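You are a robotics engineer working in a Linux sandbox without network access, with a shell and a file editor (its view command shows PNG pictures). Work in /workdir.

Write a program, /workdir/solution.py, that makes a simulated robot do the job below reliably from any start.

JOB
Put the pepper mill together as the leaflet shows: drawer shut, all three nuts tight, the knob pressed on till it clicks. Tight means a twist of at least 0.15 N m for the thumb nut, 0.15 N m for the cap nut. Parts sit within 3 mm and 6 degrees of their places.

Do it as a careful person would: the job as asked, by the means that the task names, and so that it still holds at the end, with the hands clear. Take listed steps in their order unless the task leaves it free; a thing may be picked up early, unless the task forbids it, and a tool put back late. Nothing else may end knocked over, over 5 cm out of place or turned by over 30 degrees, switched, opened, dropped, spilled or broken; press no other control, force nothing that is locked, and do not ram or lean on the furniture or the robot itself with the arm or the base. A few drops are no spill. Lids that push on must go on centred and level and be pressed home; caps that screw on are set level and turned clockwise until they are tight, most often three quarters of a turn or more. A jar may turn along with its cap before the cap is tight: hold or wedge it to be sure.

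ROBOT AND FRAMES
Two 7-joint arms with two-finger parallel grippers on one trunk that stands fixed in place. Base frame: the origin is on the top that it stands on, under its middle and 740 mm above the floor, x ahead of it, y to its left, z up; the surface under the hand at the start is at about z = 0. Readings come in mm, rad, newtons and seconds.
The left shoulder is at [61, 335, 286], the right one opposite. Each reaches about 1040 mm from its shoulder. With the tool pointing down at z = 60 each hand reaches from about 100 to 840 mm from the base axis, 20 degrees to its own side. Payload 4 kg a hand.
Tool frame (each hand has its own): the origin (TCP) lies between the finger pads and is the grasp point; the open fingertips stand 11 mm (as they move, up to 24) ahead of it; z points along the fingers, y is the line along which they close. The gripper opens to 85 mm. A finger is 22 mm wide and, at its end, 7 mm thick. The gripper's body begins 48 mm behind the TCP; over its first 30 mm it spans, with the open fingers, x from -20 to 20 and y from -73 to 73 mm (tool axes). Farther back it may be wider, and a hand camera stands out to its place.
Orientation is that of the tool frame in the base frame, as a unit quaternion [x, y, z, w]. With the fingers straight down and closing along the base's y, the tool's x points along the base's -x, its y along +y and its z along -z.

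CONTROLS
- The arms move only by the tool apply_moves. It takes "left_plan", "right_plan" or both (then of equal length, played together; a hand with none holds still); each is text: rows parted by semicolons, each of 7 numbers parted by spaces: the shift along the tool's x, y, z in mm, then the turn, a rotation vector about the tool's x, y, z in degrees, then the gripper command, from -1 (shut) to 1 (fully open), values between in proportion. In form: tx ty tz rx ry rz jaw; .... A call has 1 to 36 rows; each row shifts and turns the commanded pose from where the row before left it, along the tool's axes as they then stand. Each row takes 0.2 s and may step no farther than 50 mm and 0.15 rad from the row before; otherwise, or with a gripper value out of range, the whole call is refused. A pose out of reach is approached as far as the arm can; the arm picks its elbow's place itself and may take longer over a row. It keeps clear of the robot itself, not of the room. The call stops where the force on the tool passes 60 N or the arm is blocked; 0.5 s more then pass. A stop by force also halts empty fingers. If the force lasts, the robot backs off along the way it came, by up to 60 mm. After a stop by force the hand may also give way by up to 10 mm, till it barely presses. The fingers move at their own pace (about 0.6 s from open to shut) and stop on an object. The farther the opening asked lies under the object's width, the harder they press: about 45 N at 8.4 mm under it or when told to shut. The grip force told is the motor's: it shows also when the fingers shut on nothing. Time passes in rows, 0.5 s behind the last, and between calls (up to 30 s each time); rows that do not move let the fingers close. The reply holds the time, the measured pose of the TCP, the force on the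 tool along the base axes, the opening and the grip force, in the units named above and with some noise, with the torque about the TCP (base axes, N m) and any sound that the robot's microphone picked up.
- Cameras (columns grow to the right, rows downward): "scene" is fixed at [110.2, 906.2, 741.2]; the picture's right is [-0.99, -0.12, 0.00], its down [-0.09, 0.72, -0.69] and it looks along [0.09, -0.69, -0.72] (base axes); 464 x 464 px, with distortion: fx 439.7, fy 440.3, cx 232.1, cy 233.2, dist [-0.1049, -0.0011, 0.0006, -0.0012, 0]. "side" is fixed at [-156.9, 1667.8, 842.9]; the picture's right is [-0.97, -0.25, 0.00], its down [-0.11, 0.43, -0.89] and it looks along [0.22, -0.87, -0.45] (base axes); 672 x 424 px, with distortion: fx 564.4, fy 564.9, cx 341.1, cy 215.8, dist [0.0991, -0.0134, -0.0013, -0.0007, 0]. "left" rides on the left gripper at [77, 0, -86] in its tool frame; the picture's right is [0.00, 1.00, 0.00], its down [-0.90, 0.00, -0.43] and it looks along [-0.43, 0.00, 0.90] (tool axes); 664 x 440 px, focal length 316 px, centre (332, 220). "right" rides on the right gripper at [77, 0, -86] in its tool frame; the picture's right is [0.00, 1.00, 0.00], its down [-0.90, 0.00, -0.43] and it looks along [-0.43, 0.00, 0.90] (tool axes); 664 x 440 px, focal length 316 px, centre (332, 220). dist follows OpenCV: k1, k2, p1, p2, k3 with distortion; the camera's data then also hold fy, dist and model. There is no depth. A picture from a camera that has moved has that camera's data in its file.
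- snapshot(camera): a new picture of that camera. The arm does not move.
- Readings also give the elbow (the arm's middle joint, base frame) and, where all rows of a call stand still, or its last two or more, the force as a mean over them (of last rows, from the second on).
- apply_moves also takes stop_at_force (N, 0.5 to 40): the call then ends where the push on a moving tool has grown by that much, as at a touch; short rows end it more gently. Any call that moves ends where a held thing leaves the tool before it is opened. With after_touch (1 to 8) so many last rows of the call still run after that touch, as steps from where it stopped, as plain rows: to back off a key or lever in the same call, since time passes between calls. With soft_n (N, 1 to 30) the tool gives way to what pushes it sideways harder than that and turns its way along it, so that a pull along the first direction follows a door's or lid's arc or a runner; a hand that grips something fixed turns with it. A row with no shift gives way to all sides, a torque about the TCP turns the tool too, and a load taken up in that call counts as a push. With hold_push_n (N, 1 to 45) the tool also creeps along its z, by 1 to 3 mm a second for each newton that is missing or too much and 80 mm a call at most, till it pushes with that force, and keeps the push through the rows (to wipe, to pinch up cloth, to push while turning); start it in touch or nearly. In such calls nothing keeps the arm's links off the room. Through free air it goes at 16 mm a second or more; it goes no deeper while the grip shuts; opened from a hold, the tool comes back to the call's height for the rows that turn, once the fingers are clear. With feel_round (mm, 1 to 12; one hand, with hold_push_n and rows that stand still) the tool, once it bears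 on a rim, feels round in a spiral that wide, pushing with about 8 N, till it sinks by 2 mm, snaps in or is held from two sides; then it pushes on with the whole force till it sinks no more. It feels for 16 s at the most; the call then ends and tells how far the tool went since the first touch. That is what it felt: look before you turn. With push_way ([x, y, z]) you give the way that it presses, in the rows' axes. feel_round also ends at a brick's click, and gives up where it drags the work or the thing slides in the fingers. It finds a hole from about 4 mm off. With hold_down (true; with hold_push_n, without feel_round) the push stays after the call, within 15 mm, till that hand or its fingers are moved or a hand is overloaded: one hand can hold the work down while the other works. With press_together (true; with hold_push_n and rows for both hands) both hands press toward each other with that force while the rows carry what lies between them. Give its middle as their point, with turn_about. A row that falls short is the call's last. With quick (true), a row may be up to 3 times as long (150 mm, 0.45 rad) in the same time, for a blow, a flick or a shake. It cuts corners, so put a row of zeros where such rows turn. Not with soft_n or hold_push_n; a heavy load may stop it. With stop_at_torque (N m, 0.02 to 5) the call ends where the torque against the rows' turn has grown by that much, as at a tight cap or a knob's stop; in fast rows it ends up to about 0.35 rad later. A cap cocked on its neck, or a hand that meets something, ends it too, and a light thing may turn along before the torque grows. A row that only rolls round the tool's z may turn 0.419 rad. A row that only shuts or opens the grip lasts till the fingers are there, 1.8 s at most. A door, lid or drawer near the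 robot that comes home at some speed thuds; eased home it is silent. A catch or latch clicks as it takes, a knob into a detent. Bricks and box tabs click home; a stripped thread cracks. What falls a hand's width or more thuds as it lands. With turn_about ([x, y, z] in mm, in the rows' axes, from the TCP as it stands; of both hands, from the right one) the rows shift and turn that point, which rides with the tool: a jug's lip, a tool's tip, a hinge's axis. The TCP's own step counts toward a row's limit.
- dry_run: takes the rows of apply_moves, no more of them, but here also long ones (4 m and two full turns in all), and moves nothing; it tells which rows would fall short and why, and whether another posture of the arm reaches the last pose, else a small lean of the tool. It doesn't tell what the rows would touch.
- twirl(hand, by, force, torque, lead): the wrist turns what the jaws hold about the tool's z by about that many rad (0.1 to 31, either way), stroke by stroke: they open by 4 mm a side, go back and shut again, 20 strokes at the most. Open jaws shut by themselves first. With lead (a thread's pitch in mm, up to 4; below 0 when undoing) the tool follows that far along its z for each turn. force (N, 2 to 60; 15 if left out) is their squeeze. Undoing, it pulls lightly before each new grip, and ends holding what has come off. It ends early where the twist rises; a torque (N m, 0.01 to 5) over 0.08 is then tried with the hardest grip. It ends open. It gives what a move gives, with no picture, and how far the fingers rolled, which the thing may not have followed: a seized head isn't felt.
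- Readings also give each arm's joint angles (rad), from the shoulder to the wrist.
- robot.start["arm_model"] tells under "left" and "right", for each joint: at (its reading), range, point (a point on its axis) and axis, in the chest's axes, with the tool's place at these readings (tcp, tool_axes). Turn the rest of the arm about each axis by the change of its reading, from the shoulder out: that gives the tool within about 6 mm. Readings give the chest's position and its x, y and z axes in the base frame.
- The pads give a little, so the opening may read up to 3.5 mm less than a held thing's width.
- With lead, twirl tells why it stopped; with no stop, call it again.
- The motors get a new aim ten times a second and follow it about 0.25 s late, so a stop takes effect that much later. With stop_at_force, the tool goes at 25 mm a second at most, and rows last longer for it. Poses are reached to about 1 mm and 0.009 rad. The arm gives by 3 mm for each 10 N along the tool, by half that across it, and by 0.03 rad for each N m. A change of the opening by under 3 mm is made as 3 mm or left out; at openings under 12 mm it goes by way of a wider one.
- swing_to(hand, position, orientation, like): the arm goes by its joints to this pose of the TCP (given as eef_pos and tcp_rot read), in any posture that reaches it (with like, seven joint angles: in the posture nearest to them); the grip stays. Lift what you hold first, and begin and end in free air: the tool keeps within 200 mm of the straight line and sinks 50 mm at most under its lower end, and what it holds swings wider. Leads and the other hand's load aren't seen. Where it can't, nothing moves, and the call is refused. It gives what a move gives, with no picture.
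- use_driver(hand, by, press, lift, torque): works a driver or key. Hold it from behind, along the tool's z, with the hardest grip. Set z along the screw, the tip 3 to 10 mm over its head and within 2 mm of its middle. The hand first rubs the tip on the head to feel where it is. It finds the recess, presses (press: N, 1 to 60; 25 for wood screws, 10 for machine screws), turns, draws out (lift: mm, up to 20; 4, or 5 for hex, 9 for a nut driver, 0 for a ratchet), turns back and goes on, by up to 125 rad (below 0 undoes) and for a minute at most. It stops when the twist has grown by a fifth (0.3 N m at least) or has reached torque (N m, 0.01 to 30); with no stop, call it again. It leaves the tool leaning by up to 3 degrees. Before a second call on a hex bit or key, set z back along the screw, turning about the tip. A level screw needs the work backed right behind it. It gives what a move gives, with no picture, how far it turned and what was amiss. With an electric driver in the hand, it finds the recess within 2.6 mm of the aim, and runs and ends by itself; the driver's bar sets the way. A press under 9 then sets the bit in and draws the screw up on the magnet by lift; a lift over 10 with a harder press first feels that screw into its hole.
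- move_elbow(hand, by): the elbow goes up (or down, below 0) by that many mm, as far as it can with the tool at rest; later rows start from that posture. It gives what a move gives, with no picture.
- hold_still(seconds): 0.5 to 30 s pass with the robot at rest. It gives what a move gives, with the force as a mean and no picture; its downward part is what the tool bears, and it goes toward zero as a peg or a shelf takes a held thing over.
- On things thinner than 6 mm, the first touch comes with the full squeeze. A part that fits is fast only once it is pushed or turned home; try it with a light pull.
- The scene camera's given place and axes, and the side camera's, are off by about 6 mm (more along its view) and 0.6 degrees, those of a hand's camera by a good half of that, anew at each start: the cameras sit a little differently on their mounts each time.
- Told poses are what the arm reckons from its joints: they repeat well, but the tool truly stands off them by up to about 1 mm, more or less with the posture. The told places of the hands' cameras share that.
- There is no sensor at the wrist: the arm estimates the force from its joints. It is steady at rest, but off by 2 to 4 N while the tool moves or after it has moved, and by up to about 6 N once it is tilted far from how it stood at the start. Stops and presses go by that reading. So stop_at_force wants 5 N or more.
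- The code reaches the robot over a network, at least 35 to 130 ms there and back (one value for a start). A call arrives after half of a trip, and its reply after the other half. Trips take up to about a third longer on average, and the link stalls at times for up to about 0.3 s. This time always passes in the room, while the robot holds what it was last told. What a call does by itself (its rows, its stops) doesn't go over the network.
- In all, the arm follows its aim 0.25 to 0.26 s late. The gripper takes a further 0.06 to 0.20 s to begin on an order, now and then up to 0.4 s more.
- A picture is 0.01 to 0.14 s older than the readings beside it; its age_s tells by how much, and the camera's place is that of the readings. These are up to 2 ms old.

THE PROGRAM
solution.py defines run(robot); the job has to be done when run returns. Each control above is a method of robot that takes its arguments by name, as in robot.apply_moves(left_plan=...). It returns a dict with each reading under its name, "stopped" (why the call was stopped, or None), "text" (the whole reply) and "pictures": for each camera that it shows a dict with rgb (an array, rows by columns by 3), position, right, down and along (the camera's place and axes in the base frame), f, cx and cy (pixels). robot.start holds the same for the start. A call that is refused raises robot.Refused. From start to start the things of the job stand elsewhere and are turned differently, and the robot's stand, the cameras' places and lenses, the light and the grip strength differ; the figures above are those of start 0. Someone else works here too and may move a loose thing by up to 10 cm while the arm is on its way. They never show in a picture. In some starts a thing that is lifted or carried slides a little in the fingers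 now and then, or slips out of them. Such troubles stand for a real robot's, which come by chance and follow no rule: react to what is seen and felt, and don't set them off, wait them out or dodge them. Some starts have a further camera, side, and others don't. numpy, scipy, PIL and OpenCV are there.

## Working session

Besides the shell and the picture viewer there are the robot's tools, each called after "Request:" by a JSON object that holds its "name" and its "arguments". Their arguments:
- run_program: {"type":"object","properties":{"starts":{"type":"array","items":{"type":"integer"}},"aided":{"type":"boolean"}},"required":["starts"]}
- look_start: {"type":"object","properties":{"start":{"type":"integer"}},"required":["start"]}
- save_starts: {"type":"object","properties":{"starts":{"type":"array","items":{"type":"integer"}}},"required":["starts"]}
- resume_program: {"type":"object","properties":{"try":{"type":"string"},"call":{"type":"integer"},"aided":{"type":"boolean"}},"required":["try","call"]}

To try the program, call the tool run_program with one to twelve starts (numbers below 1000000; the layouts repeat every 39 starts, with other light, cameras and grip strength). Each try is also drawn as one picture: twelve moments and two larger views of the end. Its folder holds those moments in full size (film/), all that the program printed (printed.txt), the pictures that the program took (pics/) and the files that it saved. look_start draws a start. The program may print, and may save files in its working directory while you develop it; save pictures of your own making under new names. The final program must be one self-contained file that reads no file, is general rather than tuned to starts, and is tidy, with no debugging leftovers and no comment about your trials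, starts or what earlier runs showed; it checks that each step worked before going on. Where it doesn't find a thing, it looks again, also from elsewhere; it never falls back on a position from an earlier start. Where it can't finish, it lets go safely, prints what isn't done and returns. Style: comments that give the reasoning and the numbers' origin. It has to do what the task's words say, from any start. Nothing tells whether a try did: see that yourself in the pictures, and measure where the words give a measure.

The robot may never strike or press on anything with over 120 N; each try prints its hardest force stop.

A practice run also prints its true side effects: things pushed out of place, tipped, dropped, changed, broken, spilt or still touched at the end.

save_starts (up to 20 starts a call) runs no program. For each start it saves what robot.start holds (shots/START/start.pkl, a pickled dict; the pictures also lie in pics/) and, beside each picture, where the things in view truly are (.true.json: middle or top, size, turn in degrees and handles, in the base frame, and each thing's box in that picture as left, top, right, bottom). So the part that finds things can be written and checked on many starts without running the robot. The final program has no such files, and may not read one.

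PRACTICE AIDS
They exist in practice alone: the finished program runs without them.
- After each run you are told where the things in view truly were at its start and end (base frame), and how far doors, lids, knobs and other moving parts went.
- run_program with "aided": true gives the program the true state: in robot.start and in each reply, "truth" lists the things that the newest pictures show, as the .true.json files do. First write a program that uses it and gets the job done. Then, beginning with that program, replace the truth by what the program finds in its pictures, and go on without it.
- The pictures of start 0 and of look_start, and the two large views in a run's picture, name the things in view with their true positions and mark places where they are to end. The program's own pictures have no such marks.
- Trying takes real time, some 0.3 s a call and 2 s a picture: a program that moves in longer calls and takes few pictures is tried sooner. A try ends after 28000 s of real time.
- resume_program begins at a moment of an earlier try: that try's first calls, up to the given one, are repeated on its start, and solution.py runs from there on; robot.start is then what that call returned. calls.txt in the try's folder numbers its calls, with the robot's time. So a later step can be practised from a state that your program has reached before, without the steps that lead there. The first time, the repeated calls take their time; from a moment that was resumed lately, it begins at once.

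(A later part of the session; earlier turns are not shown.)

```bash
cd /workdir && cat src/80_steps.py src/90_run.py
```

```text
# ----------------------------------------------------------------------------
# Where the mill is built, and how the two hands share it
# ----------------------------------------------------------------------------

DRAWER_OUT = 106.0  # mm from home at which the drawer's back is just clear of the case's foot
CAGE = 26.0         # an opening that leaves the crank's 20 mm end a little play


def drawer_at(room, out, up):
    return room.case.pose @ shift(0, -out, up) @ room.parts["drawer"].goal


def turning_grip(hand, part, T):
    """The tool's pose round a nut. Strokes go half a turn clockwise, so the wrist starts wound the other way."""
    yaw = heading(T[:3, 3] - hand.arm.shoulder) + 75
    return tool_down(T[:3, 3] + part.tips * Z, yaw) @ shift(z=-tip_ahead(part.holds[0].width))


def sweep(hand, part):
    """The postures of an arm that rolls its hand all round over a nut's place; None if it can't."""
    Q, usable = hand.arm.solve(turning_grip(hand, part, hand.room.case.pose @ part.goal), spare=0.06)
    Q = np.repeat(Q, 25, 0)
    Q[:, 6] = np.linspace(-3, 3, 25)
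    mill = [hand.room.case, *hand.room.fitted()]
    return Q if usable[0] and hand.room.clearance(hand, Q, gripper_balls(34), mill).min() > 5 else None


def turners(room, nut):
    """The hands that can turn a nut, the better first. Turning swings the elbow some 200 mm to either side."""
    ranked = []
    for hand in room.hands:
        Q = sweep(hand, nut)
        if Q is not None:
            points = hand.arm.chain(Q[:1])[0][0]
            wall, reach = from_leaflet(points[3], room.leaflet), norm(points[6, :2] - points[0, :2])
            if wall > 250:
                ranked.append((max(350 - wall, 0) + abs(reach - 450) / 2, hand.name, hand))
    return [hand for *_, hand in sorted(ranked)]


def turner_of(room, nut):
    hands = turners(room, nut)
    if not hands:
        raise Trouble(f"no hand has room to turn the {nut.name}")
    return hands[room.misses // 2 % len(hands)]


def crank_plan(room, first=0.0):
    """Who turns the cap nut, the crank's heading on the case meanwhile, and the other tool's pose on the crank."""
    cap, crank = room.parts["cap nut"], room.parts["crank"]
    grips = [shift(CRANK_REACH) @ turn(Z, aside) @ tool_down((-4, 0, -2), 180, tilt) @ shift(z=-tip_ahead(CAGE))
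             for tilt in (80, 72, 88) for aside in (0, 20, -20)]
    ways = list(itertools.product(first + np.arange(-180, 180, 15), grips))
    tools = np.array([room.case.pose @ crank.goal @ turn(Z, yaw) @ grip for yaw, grip in ways])
    plans = []
    for rank, turner in enumerate(turners(room, cap)):
        holder, balls = room.other(turner), gripper_balls(CAGE + 20)
        rated = [holder.rate(tools @ shift(z=-back), balls, [room.case, *room.fitted()]) for back in (0, NEAR)]
        centres, radii = holder.arm.balls(rated[0][0], gripper_balls(CAGE))
        apart = (from_balls(centres, *turner.arm.balls(sweep(turner, cap), gripper_balls(34))) - radii).min(1)
        gaps = np.min([apart, rated[0][1], rated[1][1]], 0)
        plans += [(5 * min(gap, 15) - abs(yaw - first) - 30 * (yaw != first) - 40 * rank, turner, yaw, grip)
                  for (yaw, grip), gap in zip(ways, gaps) if gap > 4]
    return best(plans)[1:] if plans else None


def in_the_way(room, T):
    """The loose parts in the drawer's lane before that pose of the case, or too close to be taken once it is there."""
    parts = []
    for part in room.resting([room.case]):
        points = carry(inv(T) @ part.pose, part.shape.sparse)
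        if (part.name != "drawer" and from_box(points, *LANE).min() < 12
                or T is not room.case.pose and from_box(points, *FOOT).min() < (45 if part.symmetry else 25)):
            parts.append(part)
    return parts


def workable(room, T):
    """Whether every step can be done with the case in that pose."""
    case, drawer = room.case, room.parts["drawer"]
    grasp = fitting_grasps(drawer)[0]
    if room.from_furniture(carry(T, block((-55, 0, 55), (-196, -130, -62, 0, 62), (10, 60)))).min() < 20:
        return False
    with room.supposing({case: T, **dict.fromkeys(in_the_way(room, T))}):
        tools = [drawer_at(room, out, up) @ grasp.tool for out, up in ((DRAWER_OUT, 0), (0, 0), (-DRAWER_OUT, 132))]
        return (any(np.isfinite(reach_in(hand, drawer, tools, grasp.width, [case])).all() for hand in room.hands)
                and all(turners(room, room.parts[f"thumb nut {k}"]) for k in (1, 2)) and crank_plan(room) is not None)


def berths(room):
    """Poses of the case in which the mill can be built, from the least work to get it there to the most."""
    here = room.case.pose
    places = np.r_[[here[:3, 3]], block(np.arange(150, 520, 30), np.arange(-240, 241, 30), [0])]
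    stretch = np.max([np.abs(norm(places[:, :2] - hand.arm.shoulder[:2]) - 480) for hand in room.hands], 0)
    free = room.from_furniture(places)
    usable = (stretch < 195) & (free > 85) & (from_table_edge(room, places) > 50)
    cramped = np.maximum(stretch - 150, 0) / 12 + np.maximum(120 - free, 0) / 20
    options = [(cramped[0] + 4 * len(in_the_way(room, here)), here)] if stretch[0] < 205 else []
    for k, yaw in itertools.product(np.flatnonzero(usable), range(-180, 180, 30)):
        T = standing(*places[k, :2], yaw_of(here) + yaw)
        work = 8 + cramped[k] + norm(places[k] - here[:3, 3]) / 100 + abs(yaw) / 90 + 4 * len(in_the_way(room, T))
        options.append((work + room.whim(1)[0] / 4, T))
    return (T for _, T in sorted(options, key=lambda option: option[0]) if workable(room, T))


def case_carrier(room, T):
    """A hand and a grip that can take the case where it stands and set it down in that pose."""
    with room.supposing(dict.fromkeys(in_the_way(room, T))):
        for hand, grasp, _ in ranked_grasps(room, room.case):
            if np.isfinite(reach_in(hand, room.case, [T @ grasp.tool], grasp.width)[0]):
                return hand, grasp
    return None


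def make_room(room):
    """Brings the case to where both hands can work on it, if it isn't there, and clears the drawer's lane."""
    for _ in range(10):
        if room.berth is None or np.abs(room.berth - room.case.pose)[:3].sum() < 20 \
                and abs(yaw_of(inv(room.berth) @ room.case.pose)) < 10:
            room.berth = next((T for T in berths(room) if T is room.case.pose or case_carrier(room, T)), None)
        if room.berth is None:
            break
        parts = in_the_way(room, room.berth)
        if parts:
            restage(room, parts[room.chance.integers(len(parts))])
        elif room.berth is room.case.pose:
            return
        else:
            T, room.berth = room.berth, None
            carrier = case_carrier(room, T)
            if carrier:
                take(room, carrier[0], room.case, carrier[1])
                put_down(room, carrier[0], T)
    raise Trouble("no place where the drawer can go into the case")


# ----------------------------------------------------------------------------
# The leaflet's steps. Each can be run again after a miss and goes on from where things stand.
# ----------------------------------------------------------------------------

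TIGHT = 0.15          # N m, as the job asks
TWIST = TIGHT + 0.18  # with a margin for the wrist's reading, which is off by up to 0.15 while the arm moves

# Where to try next when a part catches on an edge: rings 0.7 mm apart, which is about the parts' play.
PECKS = [radius * np.array([np.cos(angle), np.sin(angle), 0])
         for radius, count in ((0.7, 5), (1.4, 8), (2.1, 8)) for angle in np.arange(count) * 2 * np.pi / count]


def sight_work(room, hand, place=None):
    """One picture shows both the case and the load, so that the camera's own error drops out between them."""
    view = hand.look(place)
    sits = sight_load(hand, view)
    sight_case(room, view)
    if not sits:
        raise Trouble(f"the {hand.load.name} has slid in the fingers")


def slide_drawer(room):
    drawer = room.parts["drawer"]
    if drawer.seat is None:
        make_room(room)
        hand = fetch(room, drawer, lambda held: [drawer_at(room, DRAWER_OUT, 0)])

        def at(out, up):
            return drawer_at(room, out, up) @ inv(hand.held)

        hand.go(at(-DRAWER_OUT, 132))  # from before the case its camera sees too little of it
        sight_work(room, hand)
        hand.go(at(DRAWER_OUT, 75))
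        # The opening is 7 mm higher than the drawer's body, but its front only just passes under the top.
        if not sight_load(hand, hand.look(at(DRAWER_OUT, 3.5))):
            raise Trouble("the drawer has slid in the fingers")
        hand.line(at(DRAWER_OUT - 3, 3.5))
        if not hand.line(at(60, 3.5), 3, stop_at_force=7):
            hand.line(at(DRAWER_OUT, 3.5), 10)
            room.case.unsure = True
            raise Trouble("the drawer has caught")
        hand.line(at(14, 0.3), 6)
        hand.line(at(-1, 0), 2)
        let_go(hand)
        room.set_seat(drawer, drawer.goal)
        hand.way_out, room.berth = hand.aim[:3, 3] + 60 * Z, None
    shut_drawer(room)


def shut_drawer(room):
    """Looks whether the drawer is home, and if it isn't, pushes it there by its knob."""
    drawer, mill = room.parts["drawer"], [room.case, *room.fitted()]
    grasp = fitting_grasps(drawer)[0]
    hand = min(room.hands, key=lambda h: reach_in(h, drawer, [drawer.pose @ grasp.tool], grasp.width, mill)[0])
    drawer.done = False
    for _ in range(3):
        hand.go(drawer.pose @ grasp.tool @ shift(z=-60))
        hand.fingers(60)
        view = hand.look()
        sight_case(room, view)
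        seat = check_fitted(room, hand, view, drawer, (0.3, 8, 0, 0, 0, 0),
                            [shift(y=-out) @ drawer.goal for out in range(0, 60, 3)])
        room.set_seat(drawer, seat)
        if drawer.goal[1, 3] - seat[1, 3] < 1.2:
            drawer.done = True
            return
        hand.fingers(grasp.width + SPARE)
        hand.line(drawer.pose @ grasp.tool @ shift(z=-55))
        hand.reach(drawer.pose @ grasp.tool, "the drawer's knob")
        hand.fingers(0)
        hand.line(drawer_at(room, -1.5, 0) @ grasp.tool, 2)
        hand.fingers(grasp.width + SPARE)
        room.set_seat(drawer, drawer.goal)
        hand.way_out = hand.aim[:3, 3] + 60 * Z
    raise Trouble("the drawer does not shut")


def lower(hand, goal, within, tries):
    """Lowers the load toward a pose by touch, trying beside where it catches; how high over it that ends."""
    part, centre, aside, lowest, pecks = hand.load, np.zeros(3), np.zeros(3), np.inf, None
    for count in range(tries):
        # The crank's square has 7 degrees of play, so its tries are also turned a little.
        twist = 4 * ((count + 1) % 3 - 1) if part.name == "crank" else 0
        tool = pose(aside) @ goal @ turn(Z, twist) @ inv(hand.held)
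        hand.line(shift(z=hand.aim[2, 3] - tool[2, 3] + (4 if count else -3)) @ tool)
        hand.line(shift(z=-3) @ tool, 1.2, stop_at_force=6)
        if within < hand.tool[2, 3] - tool[2, 3] < part.ledges[-1] - goal[2, 3] - 5:  # past all edges it only rubs
            hand.line(shift(z=-4) @ tool, 1.2, stop_at_force=12)
        height = hand.tool[2, 3] - tool[2, 3]
        if height < within:
            break
        if height < lowest - 0.5:  # on a chamfer or on the next edge: go on round here, first the same way
            onward = 0.3 * unit(aside - centre)
            lowest, centre, pecks = height, aside, itertools.cycle(sorted(PECKS, key=lambda peck: norm(peck - onward)))
        aside = centre + next(pecks)
    return height


def bring(room, part, seat, within=2.5):
    """Fetches a part and lowers it on the mill. seat() is its pose on the case, by the latest picture."""
    def goals(held):  # a round part is so turned that the fingers close across the line of the posts
        spins = [0] if part.symmetry == 360 else np.array([0, 180]) - (0 if part.symmetry else yaw_of(inv(held)))
        return [room.case.pose @ seat() @ turn(Z, spin) for spin in spins]

    hand = fetch(room, part, goals)
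    k = reach_in(hand, part, goals(hand.held) @ inv(hand.held), hand.gripped, [room.case, *room.fitted()]).argmin()

    def at(height):
        T = goals(hand.held)[k]
        return shift(z=height - T[2, 3]) @ T @ inv(hand.held)

    top = max(carry(p.pose, p.shape.hull)[:, 2].max() for p in [room.case, *room.fitted()])
    hand.go(at(top + 20))
    sight_work(room, hand)
    for tries in (8, 24):
        sight_work(room, hand, at(part.ledges[0] + 8))
        height = lower(hand, goals(hand.held)[k], within, tries)
        if height < within:
            return hand, height
        hand.line(shift(z=at(part.ledges[0] + 4)[2, 3] - hand.aim[2, 3]) @ hand.aim, 4)
    raise Trouble(f"the {part.name} catches {height:.0f} mm over its place")


def leave(room, hand, seat):
    """Lets go of a part on the mill and looks whether it stays as it should."""
    part = hand.load
    let_go(hand, 10)
    room.set_seat(part, seat)
    hand.back_out()
    view = hand.look()
    sight_case(room, view)
    # Its height has been felt, which tells it better than a picture does. The crank's end hangs down.
    seats = [seat @ turn(Y, droop) for droop in ((0, 5, 10) if part.name == "crank" else (0,))]
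    check_fitted(room, hand, view, part, (1, 1, 0.5, 1, 1, 3 * bool(part.symmetry)), seats)


def on_shaft(room, part, yaw=0.0):
    """A part's place on the case, centred on the shaft's top as that stands; the bridge must meet the posts too."""
    return standing(*room.parts["shaft"].seat[:2, 3] / (2 if part.name == "bridge" else 1), yaw, part.goal[2, 3])


def stack(room, name):
    """The parts that are simply set in or on: ring burr, shaft, hopper, bridge and spacer."""
    part = room.parts[name]

    def seat():
        return on_shaft(room, part) if SHAFT_TOP in part.ledges else part.goal

    if part.seat is None:
        hand, _ = bring(room, part, seat)
        if name == "bridge":  # the crank will lean the shaft toward +x, so the bridge's play is taken up the other way
            hand.line(pose(-1.2 * room.case.pose[:3, 0] + Z) @ hand.aim, 0.6)
        leave(room, hand, seat())
    part.done = True


def start_nut(room, nut):
    def seat():
        return on_shaft(room, nut) if SHAFT_TOP in nut.ledges else nut.goal

    if nut.seat is None:
        hand, height = bring(room, nut, seat, RUN_DOWN + 1.6)
        leave(room, hand, shift(z=height) @ seat())


def twist_borne(hand):
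    """Twists a nut clockwise with the hardest grip; the N m that it bears at rest, once the pads have crept."""
    hand.fingers(0)
    hand.line(hand.aim @ turn(Z, 22))
    twisted = hand.reading("wrist_torque")[2]
    hand.fingers(34)  # the arm stays at rest, so the reading's own error drops out
    return twisted - hand.reading("wrist_torque")[2]


def screw_down(room, hand, nut, tight=True):
    """Turns a nut down till it is tight, or else only till it is nearly on its seat."""
    whole, stopped, hard_turns = 2 * np.pi * RUN_DOWN, "", 0
    for _ in range(12):
        hand.go(turning_grip(hand, nut, nut.pose) @ shift(z=-30))
        hand.fingers(34)
        view, before = hand.look(), room.case.pose
        sight_case(room, view, nut.goal)
        seated = check_fitted(room, hand, view, nut, (0.4, 0.4, 3, 0, 0, 0))[2, 3] - nut.goal[2, 3] < 3
        felt = "torque asked" in stopped or "too hard" in stopped or yaw_of(inv(before) @ room.case.pose) < -8
        to_run = whole + (4 if tight else -4.5) - nut.wound
        if to_run < 1 and not tight:
            return
        hand.reach(turning_grip(hand, nut, nut.pose), f"the {nut.name}")
        # The twist is proven by the wrist's reading, by the whole mill turning along on the table (at about
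        # 0.45 N m), or by the hardest grip slipping (at 0.3 to 0.4 N m). That it must have done after four
        # hard calls, as they make more turns than the 3 mm of thread that the picture leaves in doubt.
        if seated and hard_turns and (felt or hard_turns > 3 or twist_borne(hand) > TIGHT):
            nut.done = True
            return
        # While the nut runs freely, a lighter grip drags the case about less.
        running = to_run > (7 if felt else 1) and not hard_turns
        force, by = (30, min(to_run, 31)) if running else (60, 5.5)
        reply = hand.call("twirl", hand=hand.name, by=float(by), force=force, torque=TWIST, lead=1.0)
        hand.aim, hand.asked, stopped = hand.tool, hand.opening, reply["stopped"] or ""
        nut.wound, hard_turns = nut.wound + reply["fingers rolled"], hard_turns + (not running)
        left = max(whole - nut.wound, 0) / (2 * np.pi)
        room.set_seat(nut, shift(z=nut.goal[2, 3] + left - nut.seat[2, 3]) @ nut.seat)
    raise Trouble(f"the {nut.name} does not get tight")


def thumb_nuts(room):
    """The bridge rocks on the hopper's rim, so the first nut is only drawn tight when the second is down too."""
    first, second = room.parts["thumb nut 1"], room.parts["thumb nut 2"]
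    for nut, tight in ((first, False), (second, True), (first, True)):
        if not nut.done:
            start_nut(room, nut)
            screw_down(room, turner_of(room, nut), nut, tight)


def set_square(room, hand, yaw):
    """Feels for the flats of the shaft's square and turns them to that heading on the case."""
    def at(angle, back=0.0):
        place = carry(room.parts["shaft"].pose, (0, 0, SQUARE_FOOT + 2.5 - SHAFT_FOOT))
        return tool_down(place, angle) @ shift(z=-tip_ahead(8) - back)

    middle = angle = heading(room.case.pose[:3, 3] - hand.arm.shoulder)
    guesses, misfit = middle + np.arange(-45, 45), np.zeros(90)
    hand.go(at(angle, NEAR))
    hand.fingers(20)
    sight_case(room, hand.look())
    for _ in range(8):
        hand.reach(at(angle), "the shaft")
        hand.fingers(0)
        if hand.opening < 7.5:  # across the flats, within 4 degrees
            hand.line(at(angle + wrap(yaw_of(room.case.pose) + yaw - angle, 90)))
            return hand.fingers(20)
        off = np.radians(guesses - angle)
        misfit = misfit / 2 + (7 * (np.abs(np.cos(off)) + np.abs(np.sin(off))) - hand.opening) ** 2
        angle = guesses[misfit.argmin()]
        hand.fingers(20)
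    raise Trouble("the flats of the shaft's square are not to be felt")


def planned(room, first=0.0):
    plan = crank_plan(room, first)
    if plan is None:
        raise Trouble("the hands have no room to hold the crank and turn the cap nut")
    return plan


def fit_crank(room):
    crank = room.parts["crank"]
    if crank.seat is None:
        hand, yaw, _ = planned(room)
        set_square(room, hand, yaw)
        leave(room, bring(room, crank, lambda: on_shaft(room, crank, yaw))[0], on_shaft(room, crank, yaw))
    crank.done = True


def turn_crank(room, hand, yaw):
    """Turns the crank by its hub to a heading on the case; returns the place of its pin there."""
    crank = room.parts["crank"]
    pin = (CRANK_REACH, 0, crank.shape.high[2] - 2)
    for _ in range(7):
        view = look_down(room, hand, carry(crank.seat, pin))
        sight_crank(room, view)
        # Rolling by rows swings the elbow out, so the way is made in parts, each about the arm's own bearing.
        now, bearing = yaw_of(crank.seat), heading(crank.pose[:3, 3] - hand.arm.shoulder)
        by = np.clip(wrap(yaw - now), -70, 70)
        if abs(by) < 2:
            return sight_tip(room, view, carry(crank.seat, pin))
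        grasp = min(fitting_grasps(crank), key=lambda g: abs(wrap(yaw_of(crank.pose @ g.tool) + by / 2 - bearing)))
        hand.go(crank.pose @ grasp.tool @ shift(z=-NEAR - 10))
        hand.reach(crank.pose @ grasp.tool, "the crank")
        hand.fingers(grasp.width - 4)
        room.set_seat(crank, crank_at(now + by))
        hand.line(crank.pose @ grasp.tool)
        hand.fingers(40)
    raise Trouble("the crank does not turn")


def fit_cap(room):
    """The shaft would turn along with the cap nut, so the other hand's fingers stand round the crank's end."""
    cap, crank = room.parts["cap nut"], room.parts["crank"]
    if cap.done:
        return
    if cap.seat is None:  # under the crank's weight the shaft has leant over
        view = look_down(room, turner_of(room, cap), SHAFT_TOP * Z)
        sight_crank(room, view)
        room.set_seat(room.parts["shaft"], shift(*sight_tip(room, view, SQUARE_TOP * Z)[:2], SHAFT_FOOT))
        start_nut(room, cap)
    turner, yaw, grip = planned(room, yaw_of(crank.seat))
    turn_crank(room, turner, yaw)
    holder = room.other(turner)
    holder.go(crank.pose @ grip @ shift(z=-NEAR))
    holder.fingers(CAGE + 20)
    holder.reach(crank.pose @ grip, "the crank's end")
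    holder.fingers(CAGE)
    holder.steadying = True
    try:
        screw_down(room, turner, cap)
    finally:
        holder.steadying = False
        holder.fingers(CAGE + 20)
        turner.park(holder.joints[None])
        holder.back_out()


def fit_knob(room):
    """The crank is first laid along the bridge, as the leaflet draws it."""
    knob, cap = room.parts["knob"], room.parts["cap nut"]
    if knob.seat is None:
        seat, room.heard = shift(*turn_crank(room, turner_of(room, cap), 0.0)[:2], SQUARE_TOP), ""
        hand, height = bring(room, knob, lambda: seat, 10)
        leave(room, hand, shift(z=height) @ seat)
    # Along the knob's sides the pads would slide, so the shut fingertips press on its top.
    for force in (28, 38):  # push fits take 24 N at the most
        if "snap" not in room.heard:
            hand = min(turners(room, cap) or room.hands, key=lambda h: h.parked)
            top = np.r_[knob.pose[:2, 3], SQUARE_TOP + knob.shape.high[2]]
            tool = tool_down(top, heading(top - hand.arm.shoulder)) @ shift(z=-tip_ahead(0))
            hand.go(tool @ shift(z=-NEAR))
            hand.fingers(0)
            hand.line(tool @ shift(z=-12), 10)
            hand.line(tool @ shift(z=force / 2), 1, stop_at_force=force)  # the arm gives 3 mm for 10 N
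            hand.back_out()
    if "snap" not in room.heard:
        raise Trouble("the knob has not clicked")
    room.set_seat(knob, shift(*knob.seat[:2, 3], SQUARE_TOP))
    knob.done = True


def attempt(room, step, *arguments, tries=14):
    """Runs a step. After a miss the hands set down what they hold, lost parts are sought, and it runs again."""
    for room.misses in range(tries):
        try:
            for hand in room.hands:
                if hand.load:
                    unload(room, hand)
            if room.leaflet is not None:
                locate(room)
            return step(room, *arguments)
        except Trouble as trouble:
            print(f"{step.__name__}: {trouble}")
    raise Stuck(f"{tries} tries at {step.__name__} have failed")


def build(room):
    attempt(room, first_look, tries=2)
    # A hand that can't get all round the case where it first stands is calibrated once it has been moved.
    for step in (calibrate, make_room, calibrate, slide_drawer):
        attempt(room, step)
    for name in ("ring burr", "shaft", "hopper", "bridge"):
        attempt(room, stack, name)
    attempt(room, thumb_nuts)
    attempt(room, stack, "spacer")
    for step in (fit_crank, fit_cap, fit_knob, shut_drawer):
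        attempt(room, step)


def run(robot):
    room = Room(robot)
    try:
        build(room)
    except Stuck as why:
        print(f"Stopping, as {why}. Not done:",
              ", ".join(p.name for p in room.parts.values() if not p.done and p is not room.case))
    for hand in room.hands:
        try:
            if hand.load:
                unload(room, hand)
            hand.park(room.other(hand).joints[None])
        except (Trouble, Stuck) as trouble:
            print(trouble)
```

```bash
cd /workdir && cat src/50_spot.py src/20_view.py
```

```text
# ----------------------------------------------------------------------------
# Telling the things in a picture
# ----------------------------------------------------------------------------

def tones(view):
    """For each pixel the logs of red over green, of green over blue, and of green."""
    red, green, blue = np.moveaxis(np.log(cv2.GaussianBlur(view.smooth, (0, 0), 0.7) + 6), -1, 0)
    return np.stack([red - green, green - blue, green], -1)


def table_tone(view):
    """Of the large bright stretches under a hand that is high up, the table is the warmest."""
    below = slice(FRAME[1] // 2, None)  # the picture's upper half may be all wall
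    seen = tones(view)[below][view.blind[below] == 0]
    seen = seen[seen[:, 2] > np.percentile(seen[:, 2], 85) - 0.7]
    warmth = seen[:, 0] + seen[:, 1]
    levels = np.arange(-0.3, 0.9, 0.01)
    counts = ndimage.gaussian_filter1d(np.histogram(warmth, levels)[0].astype(float), 2)
    peaks = (counts == ndimage.maximum_filter1d(counts, 13)) & (counts > 0.25 * counts.max())
    return np.median(seen[np.abs(warmth - levels[:-1][peaks][-1]) < 0.07], 0)


def colours(view, table):
    """Which pixels may be of each colour. Taken against the table's, they hold under any light and cast."""
    own = tones(view)
    red, yellow, bright = np.moveaxis(own - table, -1, 0)
    # Darkness counts against the middle value of the 80 mm around, which follows the arms' wide shadows.
    width = int(np.clip(40 * FOCAL / view.camera[2, 3], 15, 100)) * 2 + 1
    dark = np.log(cv2.medianBlur(np.ascontiguousarray(view.rgb[..., 1]), width) + 6.0) - own[..., 2]
    # Grey lies at red -0.12 and yellow -0.22. Steel mirrors the table: it is a little darker, or it shines grey.
    plain, grey = (red < 0.055) & (red > -0.2) & (yellow < 0.12), -red - yellow
    wood, brass = (red > 0.075) & (red - yellow < 0.38) & (yellow < 2.3 * red), (yellow > 0.2) & (yellow > 2.3 * red)
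    return {"table": (np.abs(red) < 0.075) & (np.abs(yellow) < 0.12), "paper": (grey > 0.16) & (bright > -0.5),
            "wood": wood, "brass": brass, "warm": wood | brass, "print": dark > 0.25,
            "red": (red > 0.22) & (red - yellow > 0.38), "blue": (red < -0.15) & (yellow < -0.3),
            "black": plain & (dark > 0.2) & (dark + 1.5 * grey > 0.65),
            "steel": plain & (dark + 1.5 * grey < 1.2) & ((dark > 0.15) | (grey > 0.12))}


def find_leaflet(room, views):
    """Where a sheet of its size has print on it, a white margin, and the table before and beside its foot."""
    def sheet(ys, ups):  # mm across it, and up its slope
        return np.array([(up * run[0], y, up * run[1]) for y in ys for up in ups])

    run, half, length = unit(LEAFLET_TOP), LEAFLET_HALF, norm(LEAFLET_TOP)
    across, low = np.linspace(15 - half, half - 15, 8), (20, 50, 80, 110)
    within = np.r_[sheet(across, [12]), sheet((12 - half, half - 12), low)]
    beside = np.r_[block([-14], across, [0]), sheet((-14 - half, half + 14), low)]
    printed = sheet(np.linspace(30 - half, half - 30, 4), (30, length / 2, length - 30))
    places = block(np.arange(100, 800, 14), np.arange(-560, 561, 14), [0])
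    yaws = np.arange(-72, 73, 4)
    scores = np.zeros((len(yaws), len(places)))
    for view in views:
        found = {name: mask.astype(np.float32) for name, mask in colours(view, room.tables[view.hand]).items()}
        paper, table = (cv2.blur(found[name], (9, 9)) for name in ("paper", "table"))
        ink = np.minimum(cv2.blur(found["print"], (41, 41)) * 12, 1) * (cv2.blur(found["paper"], (41, 41)) > 0.3)
        for points, image in ((within, paper - 0.5), (beside, table - 0.5), (printed, 1.5 * ink - 0.75)):
            image = np.pad((image * (view.blind == 0))[1:-1, 1:-1], 1)  # what doesn't show counts neither way
            for score, yaw in zip(scores, yaws):
                pixels = view.pixels(places[:, None] + carry(turn(Z, yaw), points))
                col, row = np.clip(pixels, 0, FRAME - 1).astype(int).T
                score += image[row, col].sum(0)
    k, place = np.unravel_index(scores.argmax(), scores.shape)
    board = Piece([(0, -1), (0.01, -1), (0.01, 1), (0, 1)], length / 2, half,
                  turn(Y, -heading(run)) @ shift(length / 2))
    T, _ = fit(Shape([board], 8), standing(*places[place, :2], yaws[k]), views, (15, 15, 0, 0, 0, 4), (14, 10, 8))
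    return T if scores.max() > 22 else None  # one picture that shows all of it can give 25


def off_centre(room, points):
    """The work is laid out on an oval of table before the leaflet; how far out points lie, its rim being 1."""
    return norm((carry(inv(room.leaflet), points)[..., :2] + (200, 0)) / (330, 560))


def bodies_on(room, part, T):
    """The shapes that are fitted on a part, and their poses if it stands in that pose."""
    return [(p.shape, T @ p.seat) for p in room.fitted() if part is room.case]


def on_table(part, T):
    """The pose raised or lowered till the part's lowest point is on the table."""
    return shift(z=-carry(T, part.shape.hull)[:, 2].min()) @ T


def likest(part, T, like):
    """Of the poses that look the same as T, that nearest to another. The case's four sides look much alike."""
    off, period = yaw_of(inv(T) @ like), 90 if part.name == "case" else part.symmetry
    return T @ turn(Z, off - wrap(off, period) if period else off)


class Scan:
    """A picture sorted by colour, in which the robot, the leaflet and the parts already told are blanked out."""
    SIZE, RADIUS, SLIDE = 64, 22, 14  # pixels of a stencil, of the part in it, and by which it is slid about

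    def __init__(self, room, view):
        self.room, self.view = room, copy.copy(view)
        self.colours = colours(view, room.tables[view.hand])
        eye = view.camera[:3, 3]
        ends = view.on_level(np.moveaxis(np.mgrid[4:FRAME[1]:8, 4:FRAME[0]:8][::-1], 0, -1), 0)
        way = ends[:, :, None] + (eye - ends)[:, :, None] * np.linspace(0.01, 0.9, 20)[:, None]
        other = next(hand for hand in room.hands if hand.name != view.hand)
        gaps = np.minimum(room.from_furniture(way),
                          from_balls(way, *other.arm.balls(other.joints[None], other.carried())))
        hidden = (gaps.min(-1) < 1) | (norm(ends - eye) > 700) | (off_centre(room, ends) > 1.45)
        self.view.blind = view.blind | cv2.resize(hidden.astype(np.uint8), tuple(FRAME))
        for hand in room.hands:
            if hand.load:
                self.cover(hand.load, hand.tool @ hand.held)

    def cover(self, part, T):
        mask = np.zeros_like(self.view.blind)
        for shape, place in [(part.shape, T), *bodies_on(self.room, part, T)]:
            paint(mask, shape.slabs, inv(self.view.camera) @ place)
        self.view.blind |= cv2.dilate(mask, np.ones((5, 5), np.uint8))

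    def stencil(self, part, T):
        """A part's silhouette and a band round it, and a function that cuts the same piece from a picture."""
        M = inv(self.view.camera) @ T
        middle = project(carry(M, part.shape.bulk))
        zoom = self.RADIUS / np.abs(project(carry(M, part.shape.hull)) - middle).max()
        corner = middle - self.SIZE / 2 / zoom

        def cut(image, rim=0):
            warp = np.c_[np.eye(2) * zoom, rim - corner * zoom]
            return cv2.warpAffine(image, warp, (self.SIZE + 2 * rim,) * 2)

        inside = paint(np.zeros((self.SIZE, self.SIZE), np.uint8), part.shape.slabs, M, corner, zoom)
        band = cv2.dilate(inside, cv2.getStructuringElement(cv2.MORPH_ELLIPSE, (11, 11))) - inside
        inside = cv2.erode(inside, np.ones((2, 2), np.uint8))
        return inside / np.float32(max(inside.sum(), 1)), band / np.float32(max(band.sum(), 1)), cut, zoom

    def blobs(self, part):
        """Pixels at which there is a patch of a part's colour and about its size, with table near by."""
        def blurred(name, mm):
            small = cv2.resize((self.colours[name] & (self.view.blind == 0)).astype(np.float32), None, fx=0.25,
                               fy=0.25, interpolation=cv2.INTER_AREA)
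            return cv2.GaussianBlur(small, (0, 0), mm * FOCAL / self.view.camera[2, 3] / 4)

        size = 0.42 * norm(part.shape.high - part.shape.middle) if part.symmetry else 0.6 * part.shape.high[0]
        patch = blurred(part.colour, size) - 0.7 * blurred(part.colour, 2 * size)
        peaks = (patch == ndimage.maximum_filter(patch, 5)) & (patch > 0.07) & (blurred("table", 2 * size) > 0.12)
        return (np.argwhere(peaks)[np.argsort(-patch[peaks])][:, ::-1] * 4 + 1.5)[:3 if part.symmetry else 8]

    def guesses(self, part, rest):
        """The few poses in which a part's silhouette, slid and turned about those patches, covers its colour best."""
        view, bulk, found = self.view, part.shape.bulk, []
        image = ((self.colours[part.colour] - 0.5) * (view.blind == 0)).astype(np.float32)
        lying = on_table(part, turn(rest.axis, rest.tipped) @ pose(-bulk))
        level = carry(lying, bulk)[2]
        period = (180 if part is self.room.case else part.symmetry) if rest.tipped % 180 == 0 else 360
        yaws = range(0, period or 1, 10 if part.shape.radius > 40 else 20)
        for pixel, yaw in itertools.product(self.blobs(part), yaws):
            inside, band, cut, zoom = self.stencil(part, standing(*view.on_level(pixel, level)[:2], yaw) @ lying)
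            match = cv2.matchTemplate(cut(image, self.SLIDE), inside - band, cv2.TM_CCORR)
            _, score, _, at = cv2.minMaxLoc(match)
            place = view.on_level(pixel + (np.array(at) - self.SLIDE) / zoom, level)
            found.append((score, yaw, place))
        kept = []
        for score, yaw, place in sorted(found, key=lambda f: -f[0]):
            known = any(abs(wrap(yaw - y, period or 360)) <= 35 and norm(place - p) <= part.shape.radius / 2
                        for _, y, p in kept)
            if score > max(0.25, kept[0][0] - 0.2 if kept else 0) and not known:
                kept.append((score, yaw, place))
        return [standing(*place[:2], yaw) @ lying for _, yaw, place in kept[:5]]

    def judge(self, part, T):
        """Fits a guess to the edges and scores it: up to 1 each for edges and colour, if it has table round it."""
        view = self.view
        turns = part.symmetry or 20 < lean(T) < 175
        reach = np.clip(0.12 * part.shape.radius * FOCAL / norm(view.camera[:3, 3] - T[:3, 3]), 3, 14)
        T, edges = fit(part.shape, T, [view], (6, 6, 0, 0, 0, 6 * bool(turns)), np.geomspace(reach, 2, 4).round(),
                       bodies_on(self.room, part, T))
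        inside, band, cut, _ = self.stencil(part, T)
        shown = cut(1 - view.blind)
        own, table = (cut(self.colours[name].astype(np.uint8)) * shown for name in (part.colour, "table"))
        seen, around = (inside * shown).sum(), (band * shown).sum()
        if seen < 0.75 or around < 0.5 or (band * table).sum() < 0.5 * around:
            return 0.0, T
        return edges + min(((inside * own).sum() / seen - (band * own).sum() / around) / part.fill, 1), T

    def find(self, part):
        """The best score of a part anywhere in the picture, and its pose there."""
        rests = part.rests if part.unsure else [UPRIGHT if part.pose is None else part.rest_in(part.pose)]
        guesses = [T for rest in rests for T in self.guesses(part, rest)]
        return best([self.judge(part, T) for T in guesses + [part.pose] * part.found] or [(0.0, None)])


def best(scored):
    return max(scored, key=lambda entry: entry[0])


def believable(room, part, T, score, far):
    """Whether a sighting from that far away is the part, or just something like it."""
    moved = np.inf if part.pose is None else norm((T - part.pose)[:3, 3])
    # Corners of other things score up to 1.5, things on the floor beyond the table's edge a little more.
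    outside = max(off_centre(room, T[:3, 3]) - 1, 0) if moved > 120 else 0
    absences = sum(norm(T[:3, 3] - place) < 60 for place in part.absences)
    # Nobody moves a thing by more than 100 mm, so a sighting farther off counts only if it is the closer one.
    return (score > 1.52 + 0.8 * outside + 0.25 * max(absences - 1, 0)
            and (not part.found or moved < 120 or far < part.seen_from))


def spot(room, view):
    """Notes where the loose parts show in a picture; returns them. One that doesn't show may just be hidden."""
    scan, eye, shown = Scan(room, view), view.camera[:3, 3], []
    loose = [p for p in room.parts.values() if p.seat is None and all(hand.load is not p for hand in room.hands)]

    def note(part, T):
        far = norm(eye - T[:3, 3])
        if not part.found or far < part.seen_from + 30 or norm((T - part.pose)[:3, 3]) > 2 + far / 40:
            room.set_pose(part, T if part.pose is None else likest(part, T, part.pose))
            part.found, part.seen_from = True, far
        scan.cover(part, T)
        shown.append(part)

    # Large parts go first, and those plainly in their places before the others: what they cover can't be mistaken.
    loose.sort(key=lambda p: (-p.shape.radius, p.found))
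    for part in loose:
        score, T = scan.judge(part, part.pose) if part.found else (0, None)
        if score > 1.8:
            note(part, T)
    for part in [p for p in loose if p not in shown]:
        score, T = scan.find(part)
        if score > 1 and believable(room, part, T, score, norm(eye - T[:3, 3])):
            note(part, T)
        elif part.found:
            scan.cover(part, part.pose)
    return shown


# ----------------------------------------------------------------------------
# Pictures of the hands' cameras, and fitting shapes to their edges
# ----------------------------------------------------------------------------

# The camera in the tool frame as the robot tells it: right, down, along.
MOUNT = pose((76.9, 0.0, -85.9), np.array([Y, unit((-0.903, 0, -0.43)), unit((-0.43, 0, 0.903))]).T)
FOCAL, CENTRE, FRAME = 316.4, np.array([332.0, 220.0]), np.array([664, 440])


def tip_ahead(opening):
    """How far the fingertips stand ahead of the TCP: 11 mm open, 24 mm shut, on a 57 mm link."""
    return 24.3 - 57.15 + np.sqrt(57.15 ** 2 - (opening / 2 - 5.3) ** 2)


def project(points):
    """Pixels of points that are given in the camera's frame."""
    return CENTRE - 0.5 + FOCAL * points[..., :2] / np.maximum(points[..., 2:], 1.0)


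def paint(mask, bodies, M, corner=0.0, zoom=1.0):
    """Fills the outlines of convex bodies, which M brings into the camera's frame; the mask may be a cut-out."""
    for body in bodies:
        points = carry(M, body)
        pixels = np.clip((project(points[points[:, 2] > 5]) - corner) * zoom, -3000, 3000)
        if len(pixels) > 2:
            cv2.fillConvexPoly(mask, cv2.convexHull((pixels * 8).astype(np.int32)), 1, shift=3)
    return mask


def sample(image, pixels):
    return cv2.remap(image, pixels.astype(np.float32), None, cv2.INTER_LINEAR, borderMode=cv2.BORDER_REPLICATE)


def block(xs, ys, zs):
    return np.array(list(itertools.product(xs, ys, zs)), float)


def gripper_mask(mount, opening):
    """Where a hand's own fingers, links and body lie in its picture, with about a mm to spare."""
    tip, half = tip_ahead(opening), opening / 2
    pad = np.r_[block((-12, 12), (half - 1, half + 9), (tip - 39, tip + 1)),
                block((-9, 9), (half + 17,), (tip - 39, tip - 16))]
    links = np.r_[block((-15, 15), (half + 3, half + 24), (tip - 37,)),
                  block((-21, 21), (half + 1, half + 36), (tip - 48,)),
                  block((-21, 21), (half / 2, 75), (-62,))]
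    bodies = [body * (1, side, 1) for body in (pad, links, block((-38, 32), (0, 38), (-62, -66))) for side in (1, -1)]
    return paint(np.zeros(FRAME[::-1], np.uint8), bodies, inv(mount))


class View:
    """One picture with the pose of the tool that took it."""

    def __init__(self, rgb, hand, tool, opening, mounts):
        # The tool's pose is that of the readings, which the moves go by; the picture's own is a mm off it.
        self.rgb, self.hand, self.tool, self.mounts = rgb, hand, tool, mounts
        self.smooth = cv2.GaussianBlur(rgb.astype(np.float32), (0, 0), 0.6)
        # Edges count against the light around them, to be as strong in shade; 20 keeps the grain of black down.
        self.light = np.exp(cv2.GaussianBlur(np.log(self.smooth + 20), (0, 0), 6))
        self.blind = gripper_mask(mounts[hand], opening)

    @property
    def camera(self):
        return self.tool @ self.mounts[self.hand]

    def pixels(self, points):
        return project(carry(inv(self.camera), points))

    def rays(self, pixels):
        flat = (np.asarray(pixels, float) - CENTRE + 0.5) / FOCAL
        return np.concatenate([flat, np.ones_like(flat[..., :1])], -1) @ self.camera[:3, :3].T

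    def on_level(self, pixels, z):
        """Where the pixels' rays meet the level z; rays that rise end far away."""
        eye, rays = self.camera[:3, 3], self.rays(pixels)
        return eye + rays * ((z - eye[2]) / np.minimum(rays[..., 2:], -1e-3))

    def shows(self, pixels):
        col, row = np.clip(np.round(pixels), 0, FRAME - 1).astype(int).T
        return ((pixels > 3) & (pixels < FRAME - 4)).all(-1) & (self.blind[row, col] == 0).T

    def light_at(self, points):
        return np.median(sample(self.smooth, self.pixels(points)[None])) + 6

    def steps(self, pixels, normals, reach):
        """Colour change per pixel along each normal, at half pixels out to the reach."""
        offsets = np.arange(-reach - 1, reach + 1.1, 0.5)
        line = pixels[:, None] + offsets[:, None] * normals[:, None]
        sideways = normals[:, None, ::-1] * (1, -1)
        values = sum(sample(self.smooth, line + k * sideways) for k in (-1, 0, 1)) / 3
        return offsets[1:-1], norm((values[:, 2:] - values[:, :-2]) / sample(self.light, line[:, 1:-1]))


class Outline:
    """A shape's edges as one view should show them, given the shape's pose and what may hide it."""

    def __init__(self, shape, T, view, others=(), only=None):
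        self.view = view
        eye = view.camera[:3, 3]
        points, along = shape.seen_edges(carry(inv(T), eye))
        keep = view.shows(view.pixels(carry(T, points)))
        if only:
            keep &= only(points)
        for other, place in others:
            keep &= ~other.hides(carry(inv(place) @ T, points), carry(inv(place), eye))
        self.points, self.along = points[keep], along[keep]

    def match(self, T, reach):
        """Pixels from each sample to the picture's edge, their weights, and how a step changes them."""
        M = inv(self.view.camera) @ T
        p = carry(M, self.points)
        pixels = project(p)
        normals = unit(project(p + 0.1 * self.along @ M[:3, :3].T) - pixels)[:, ::-1] * (1, -1)
        offsets, step = self.view.steps(pixels, normals, reach)
        mid, rows = step[:, 1:-1], np.arange(len(p))
        peaks = (mid >= step[:, :-2]) & (mid > step[:, 2:])
        k = (peaks * mid / (mid + 0.15) * np.exp(-(offsets[1:-1] / reach) ** 2)).argmax(1)
        a, b, c = step[rows, k], step[rows, k + 1], step[rows, k + 2]
        miss = offsets[k + 1] + np.clip(0.25 * (a - c) / np.minimum(a - 2 * b + c, -1e-6), -0.25, 0.25)
        # The table's grain makes steps of about 0.025; real edges are over 0.08.
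        weight = peaks[rows, k] * np.clip((b - 0.025) / 0.06, 0, 1)
        pull = np.c_[normals, -(normals * p[:, :2]).sum(1) / p[:, 2]] * FOCAL / p[:, 2:]
        own = pull @ M[:3, :3]
        return miss, weight, np.c_[own, np.cross(self.points, own)], -np.c_[pull, np.cross(p, pull)]


def robust_step(miss, weight, slope, stiff, gone, reach):
    """Least squares that heeds far edges less and less, held by springs to where the fit began."""
    step = np.zeros(len(stiff))
    for scale in (reach, reach / 2, reach / 4):
        w = weight / (1 + ((miss - slope @ step) / scale) ** 2)
        step = np.linalg.solve(slope.T * w @ slope + np.diag(stiff), slope.T @ (w * miss) - stiff * gone)
    return step


def fit(shape, T, views, freedom, reaches=(8, 5, 3, 2), others=(), only=None, axes=np.eye(3)):
    """Moves a shape till its edges lie on the pictures'.

    freedom: how far it is expected to be off along and about the axes (mm, degrees).
    Returns the pose and the share of its edges that were found within a pixel.
    """
    stiff = 1 / np.square(np.r_[freedom[:3], np.radians(freedom[3:])] + 1e-5)
    gone, share = np.zeros(6), 0.0
    for reach in reaches:
        outlines = [o for o in (Outline(shape, T, v, others, only) for v in views) if len(o.points) > 5]
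        if not outlines:
            return T, 0.0
        for _ in range(2):
            miss, weight, slope, _ = (np.concatenate(c) for c in zip(*(o.match(T, reach) for o in outlines)))
            share = float(np.mean(weight * (np.abs(miss) < 1.0)))
            to_own = np.kron(np.eye(2), T[:3, :3].T @ axes)
            step = robust_step(miss, weight, slope @ to_own, stiff, gone, reach)
            T, gone = T @ nudge(to_own @ step), gone + step
    return T, share


def fit_mount(shape, T, views, reaches=(10, 6, 4, 3, 2, 2)):
    """Fits a shape's pose and the camera's seat on the hand together, from views all round it."""
    hand, mounts = views[0].hand, views[0].mounts
    # The shape stands flat on the table; the camera is off by some 4 mm and 0.4 degrees.
    stiff = 1 / np.square([50, 50, 0.05, 0.001, 0.001, 1, 4, 4, 4, 0.007, 0.007, 0.007])
    first = T
    for reach in reaches:
        outlines = [o for o in (Outline(shape, T, v) for v in views) if len(o.points) > 5]
        for _ in range(2):
            found = [o.match(T, reach) for o in outlines]
            miss, weight, by_pose, by_mount = (np.concatenate(c) for c in zip(*found))
            gone = np.r_[step_of(inv(first) @ T), step_of(inv(MOUNT) @ mounts[hand])]
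            step = robust_step(miss, weight, np.c_[by_pose, by_mount], stiff, gone, reach)
            T, mounts[hand] = T @ nudge(step[:6]), mounts[hand] @ nudge(step[6:])
    return T, [float(np.mean(w * (np.abs(m) < 1.0))) for m, w, _, _ in found]
```

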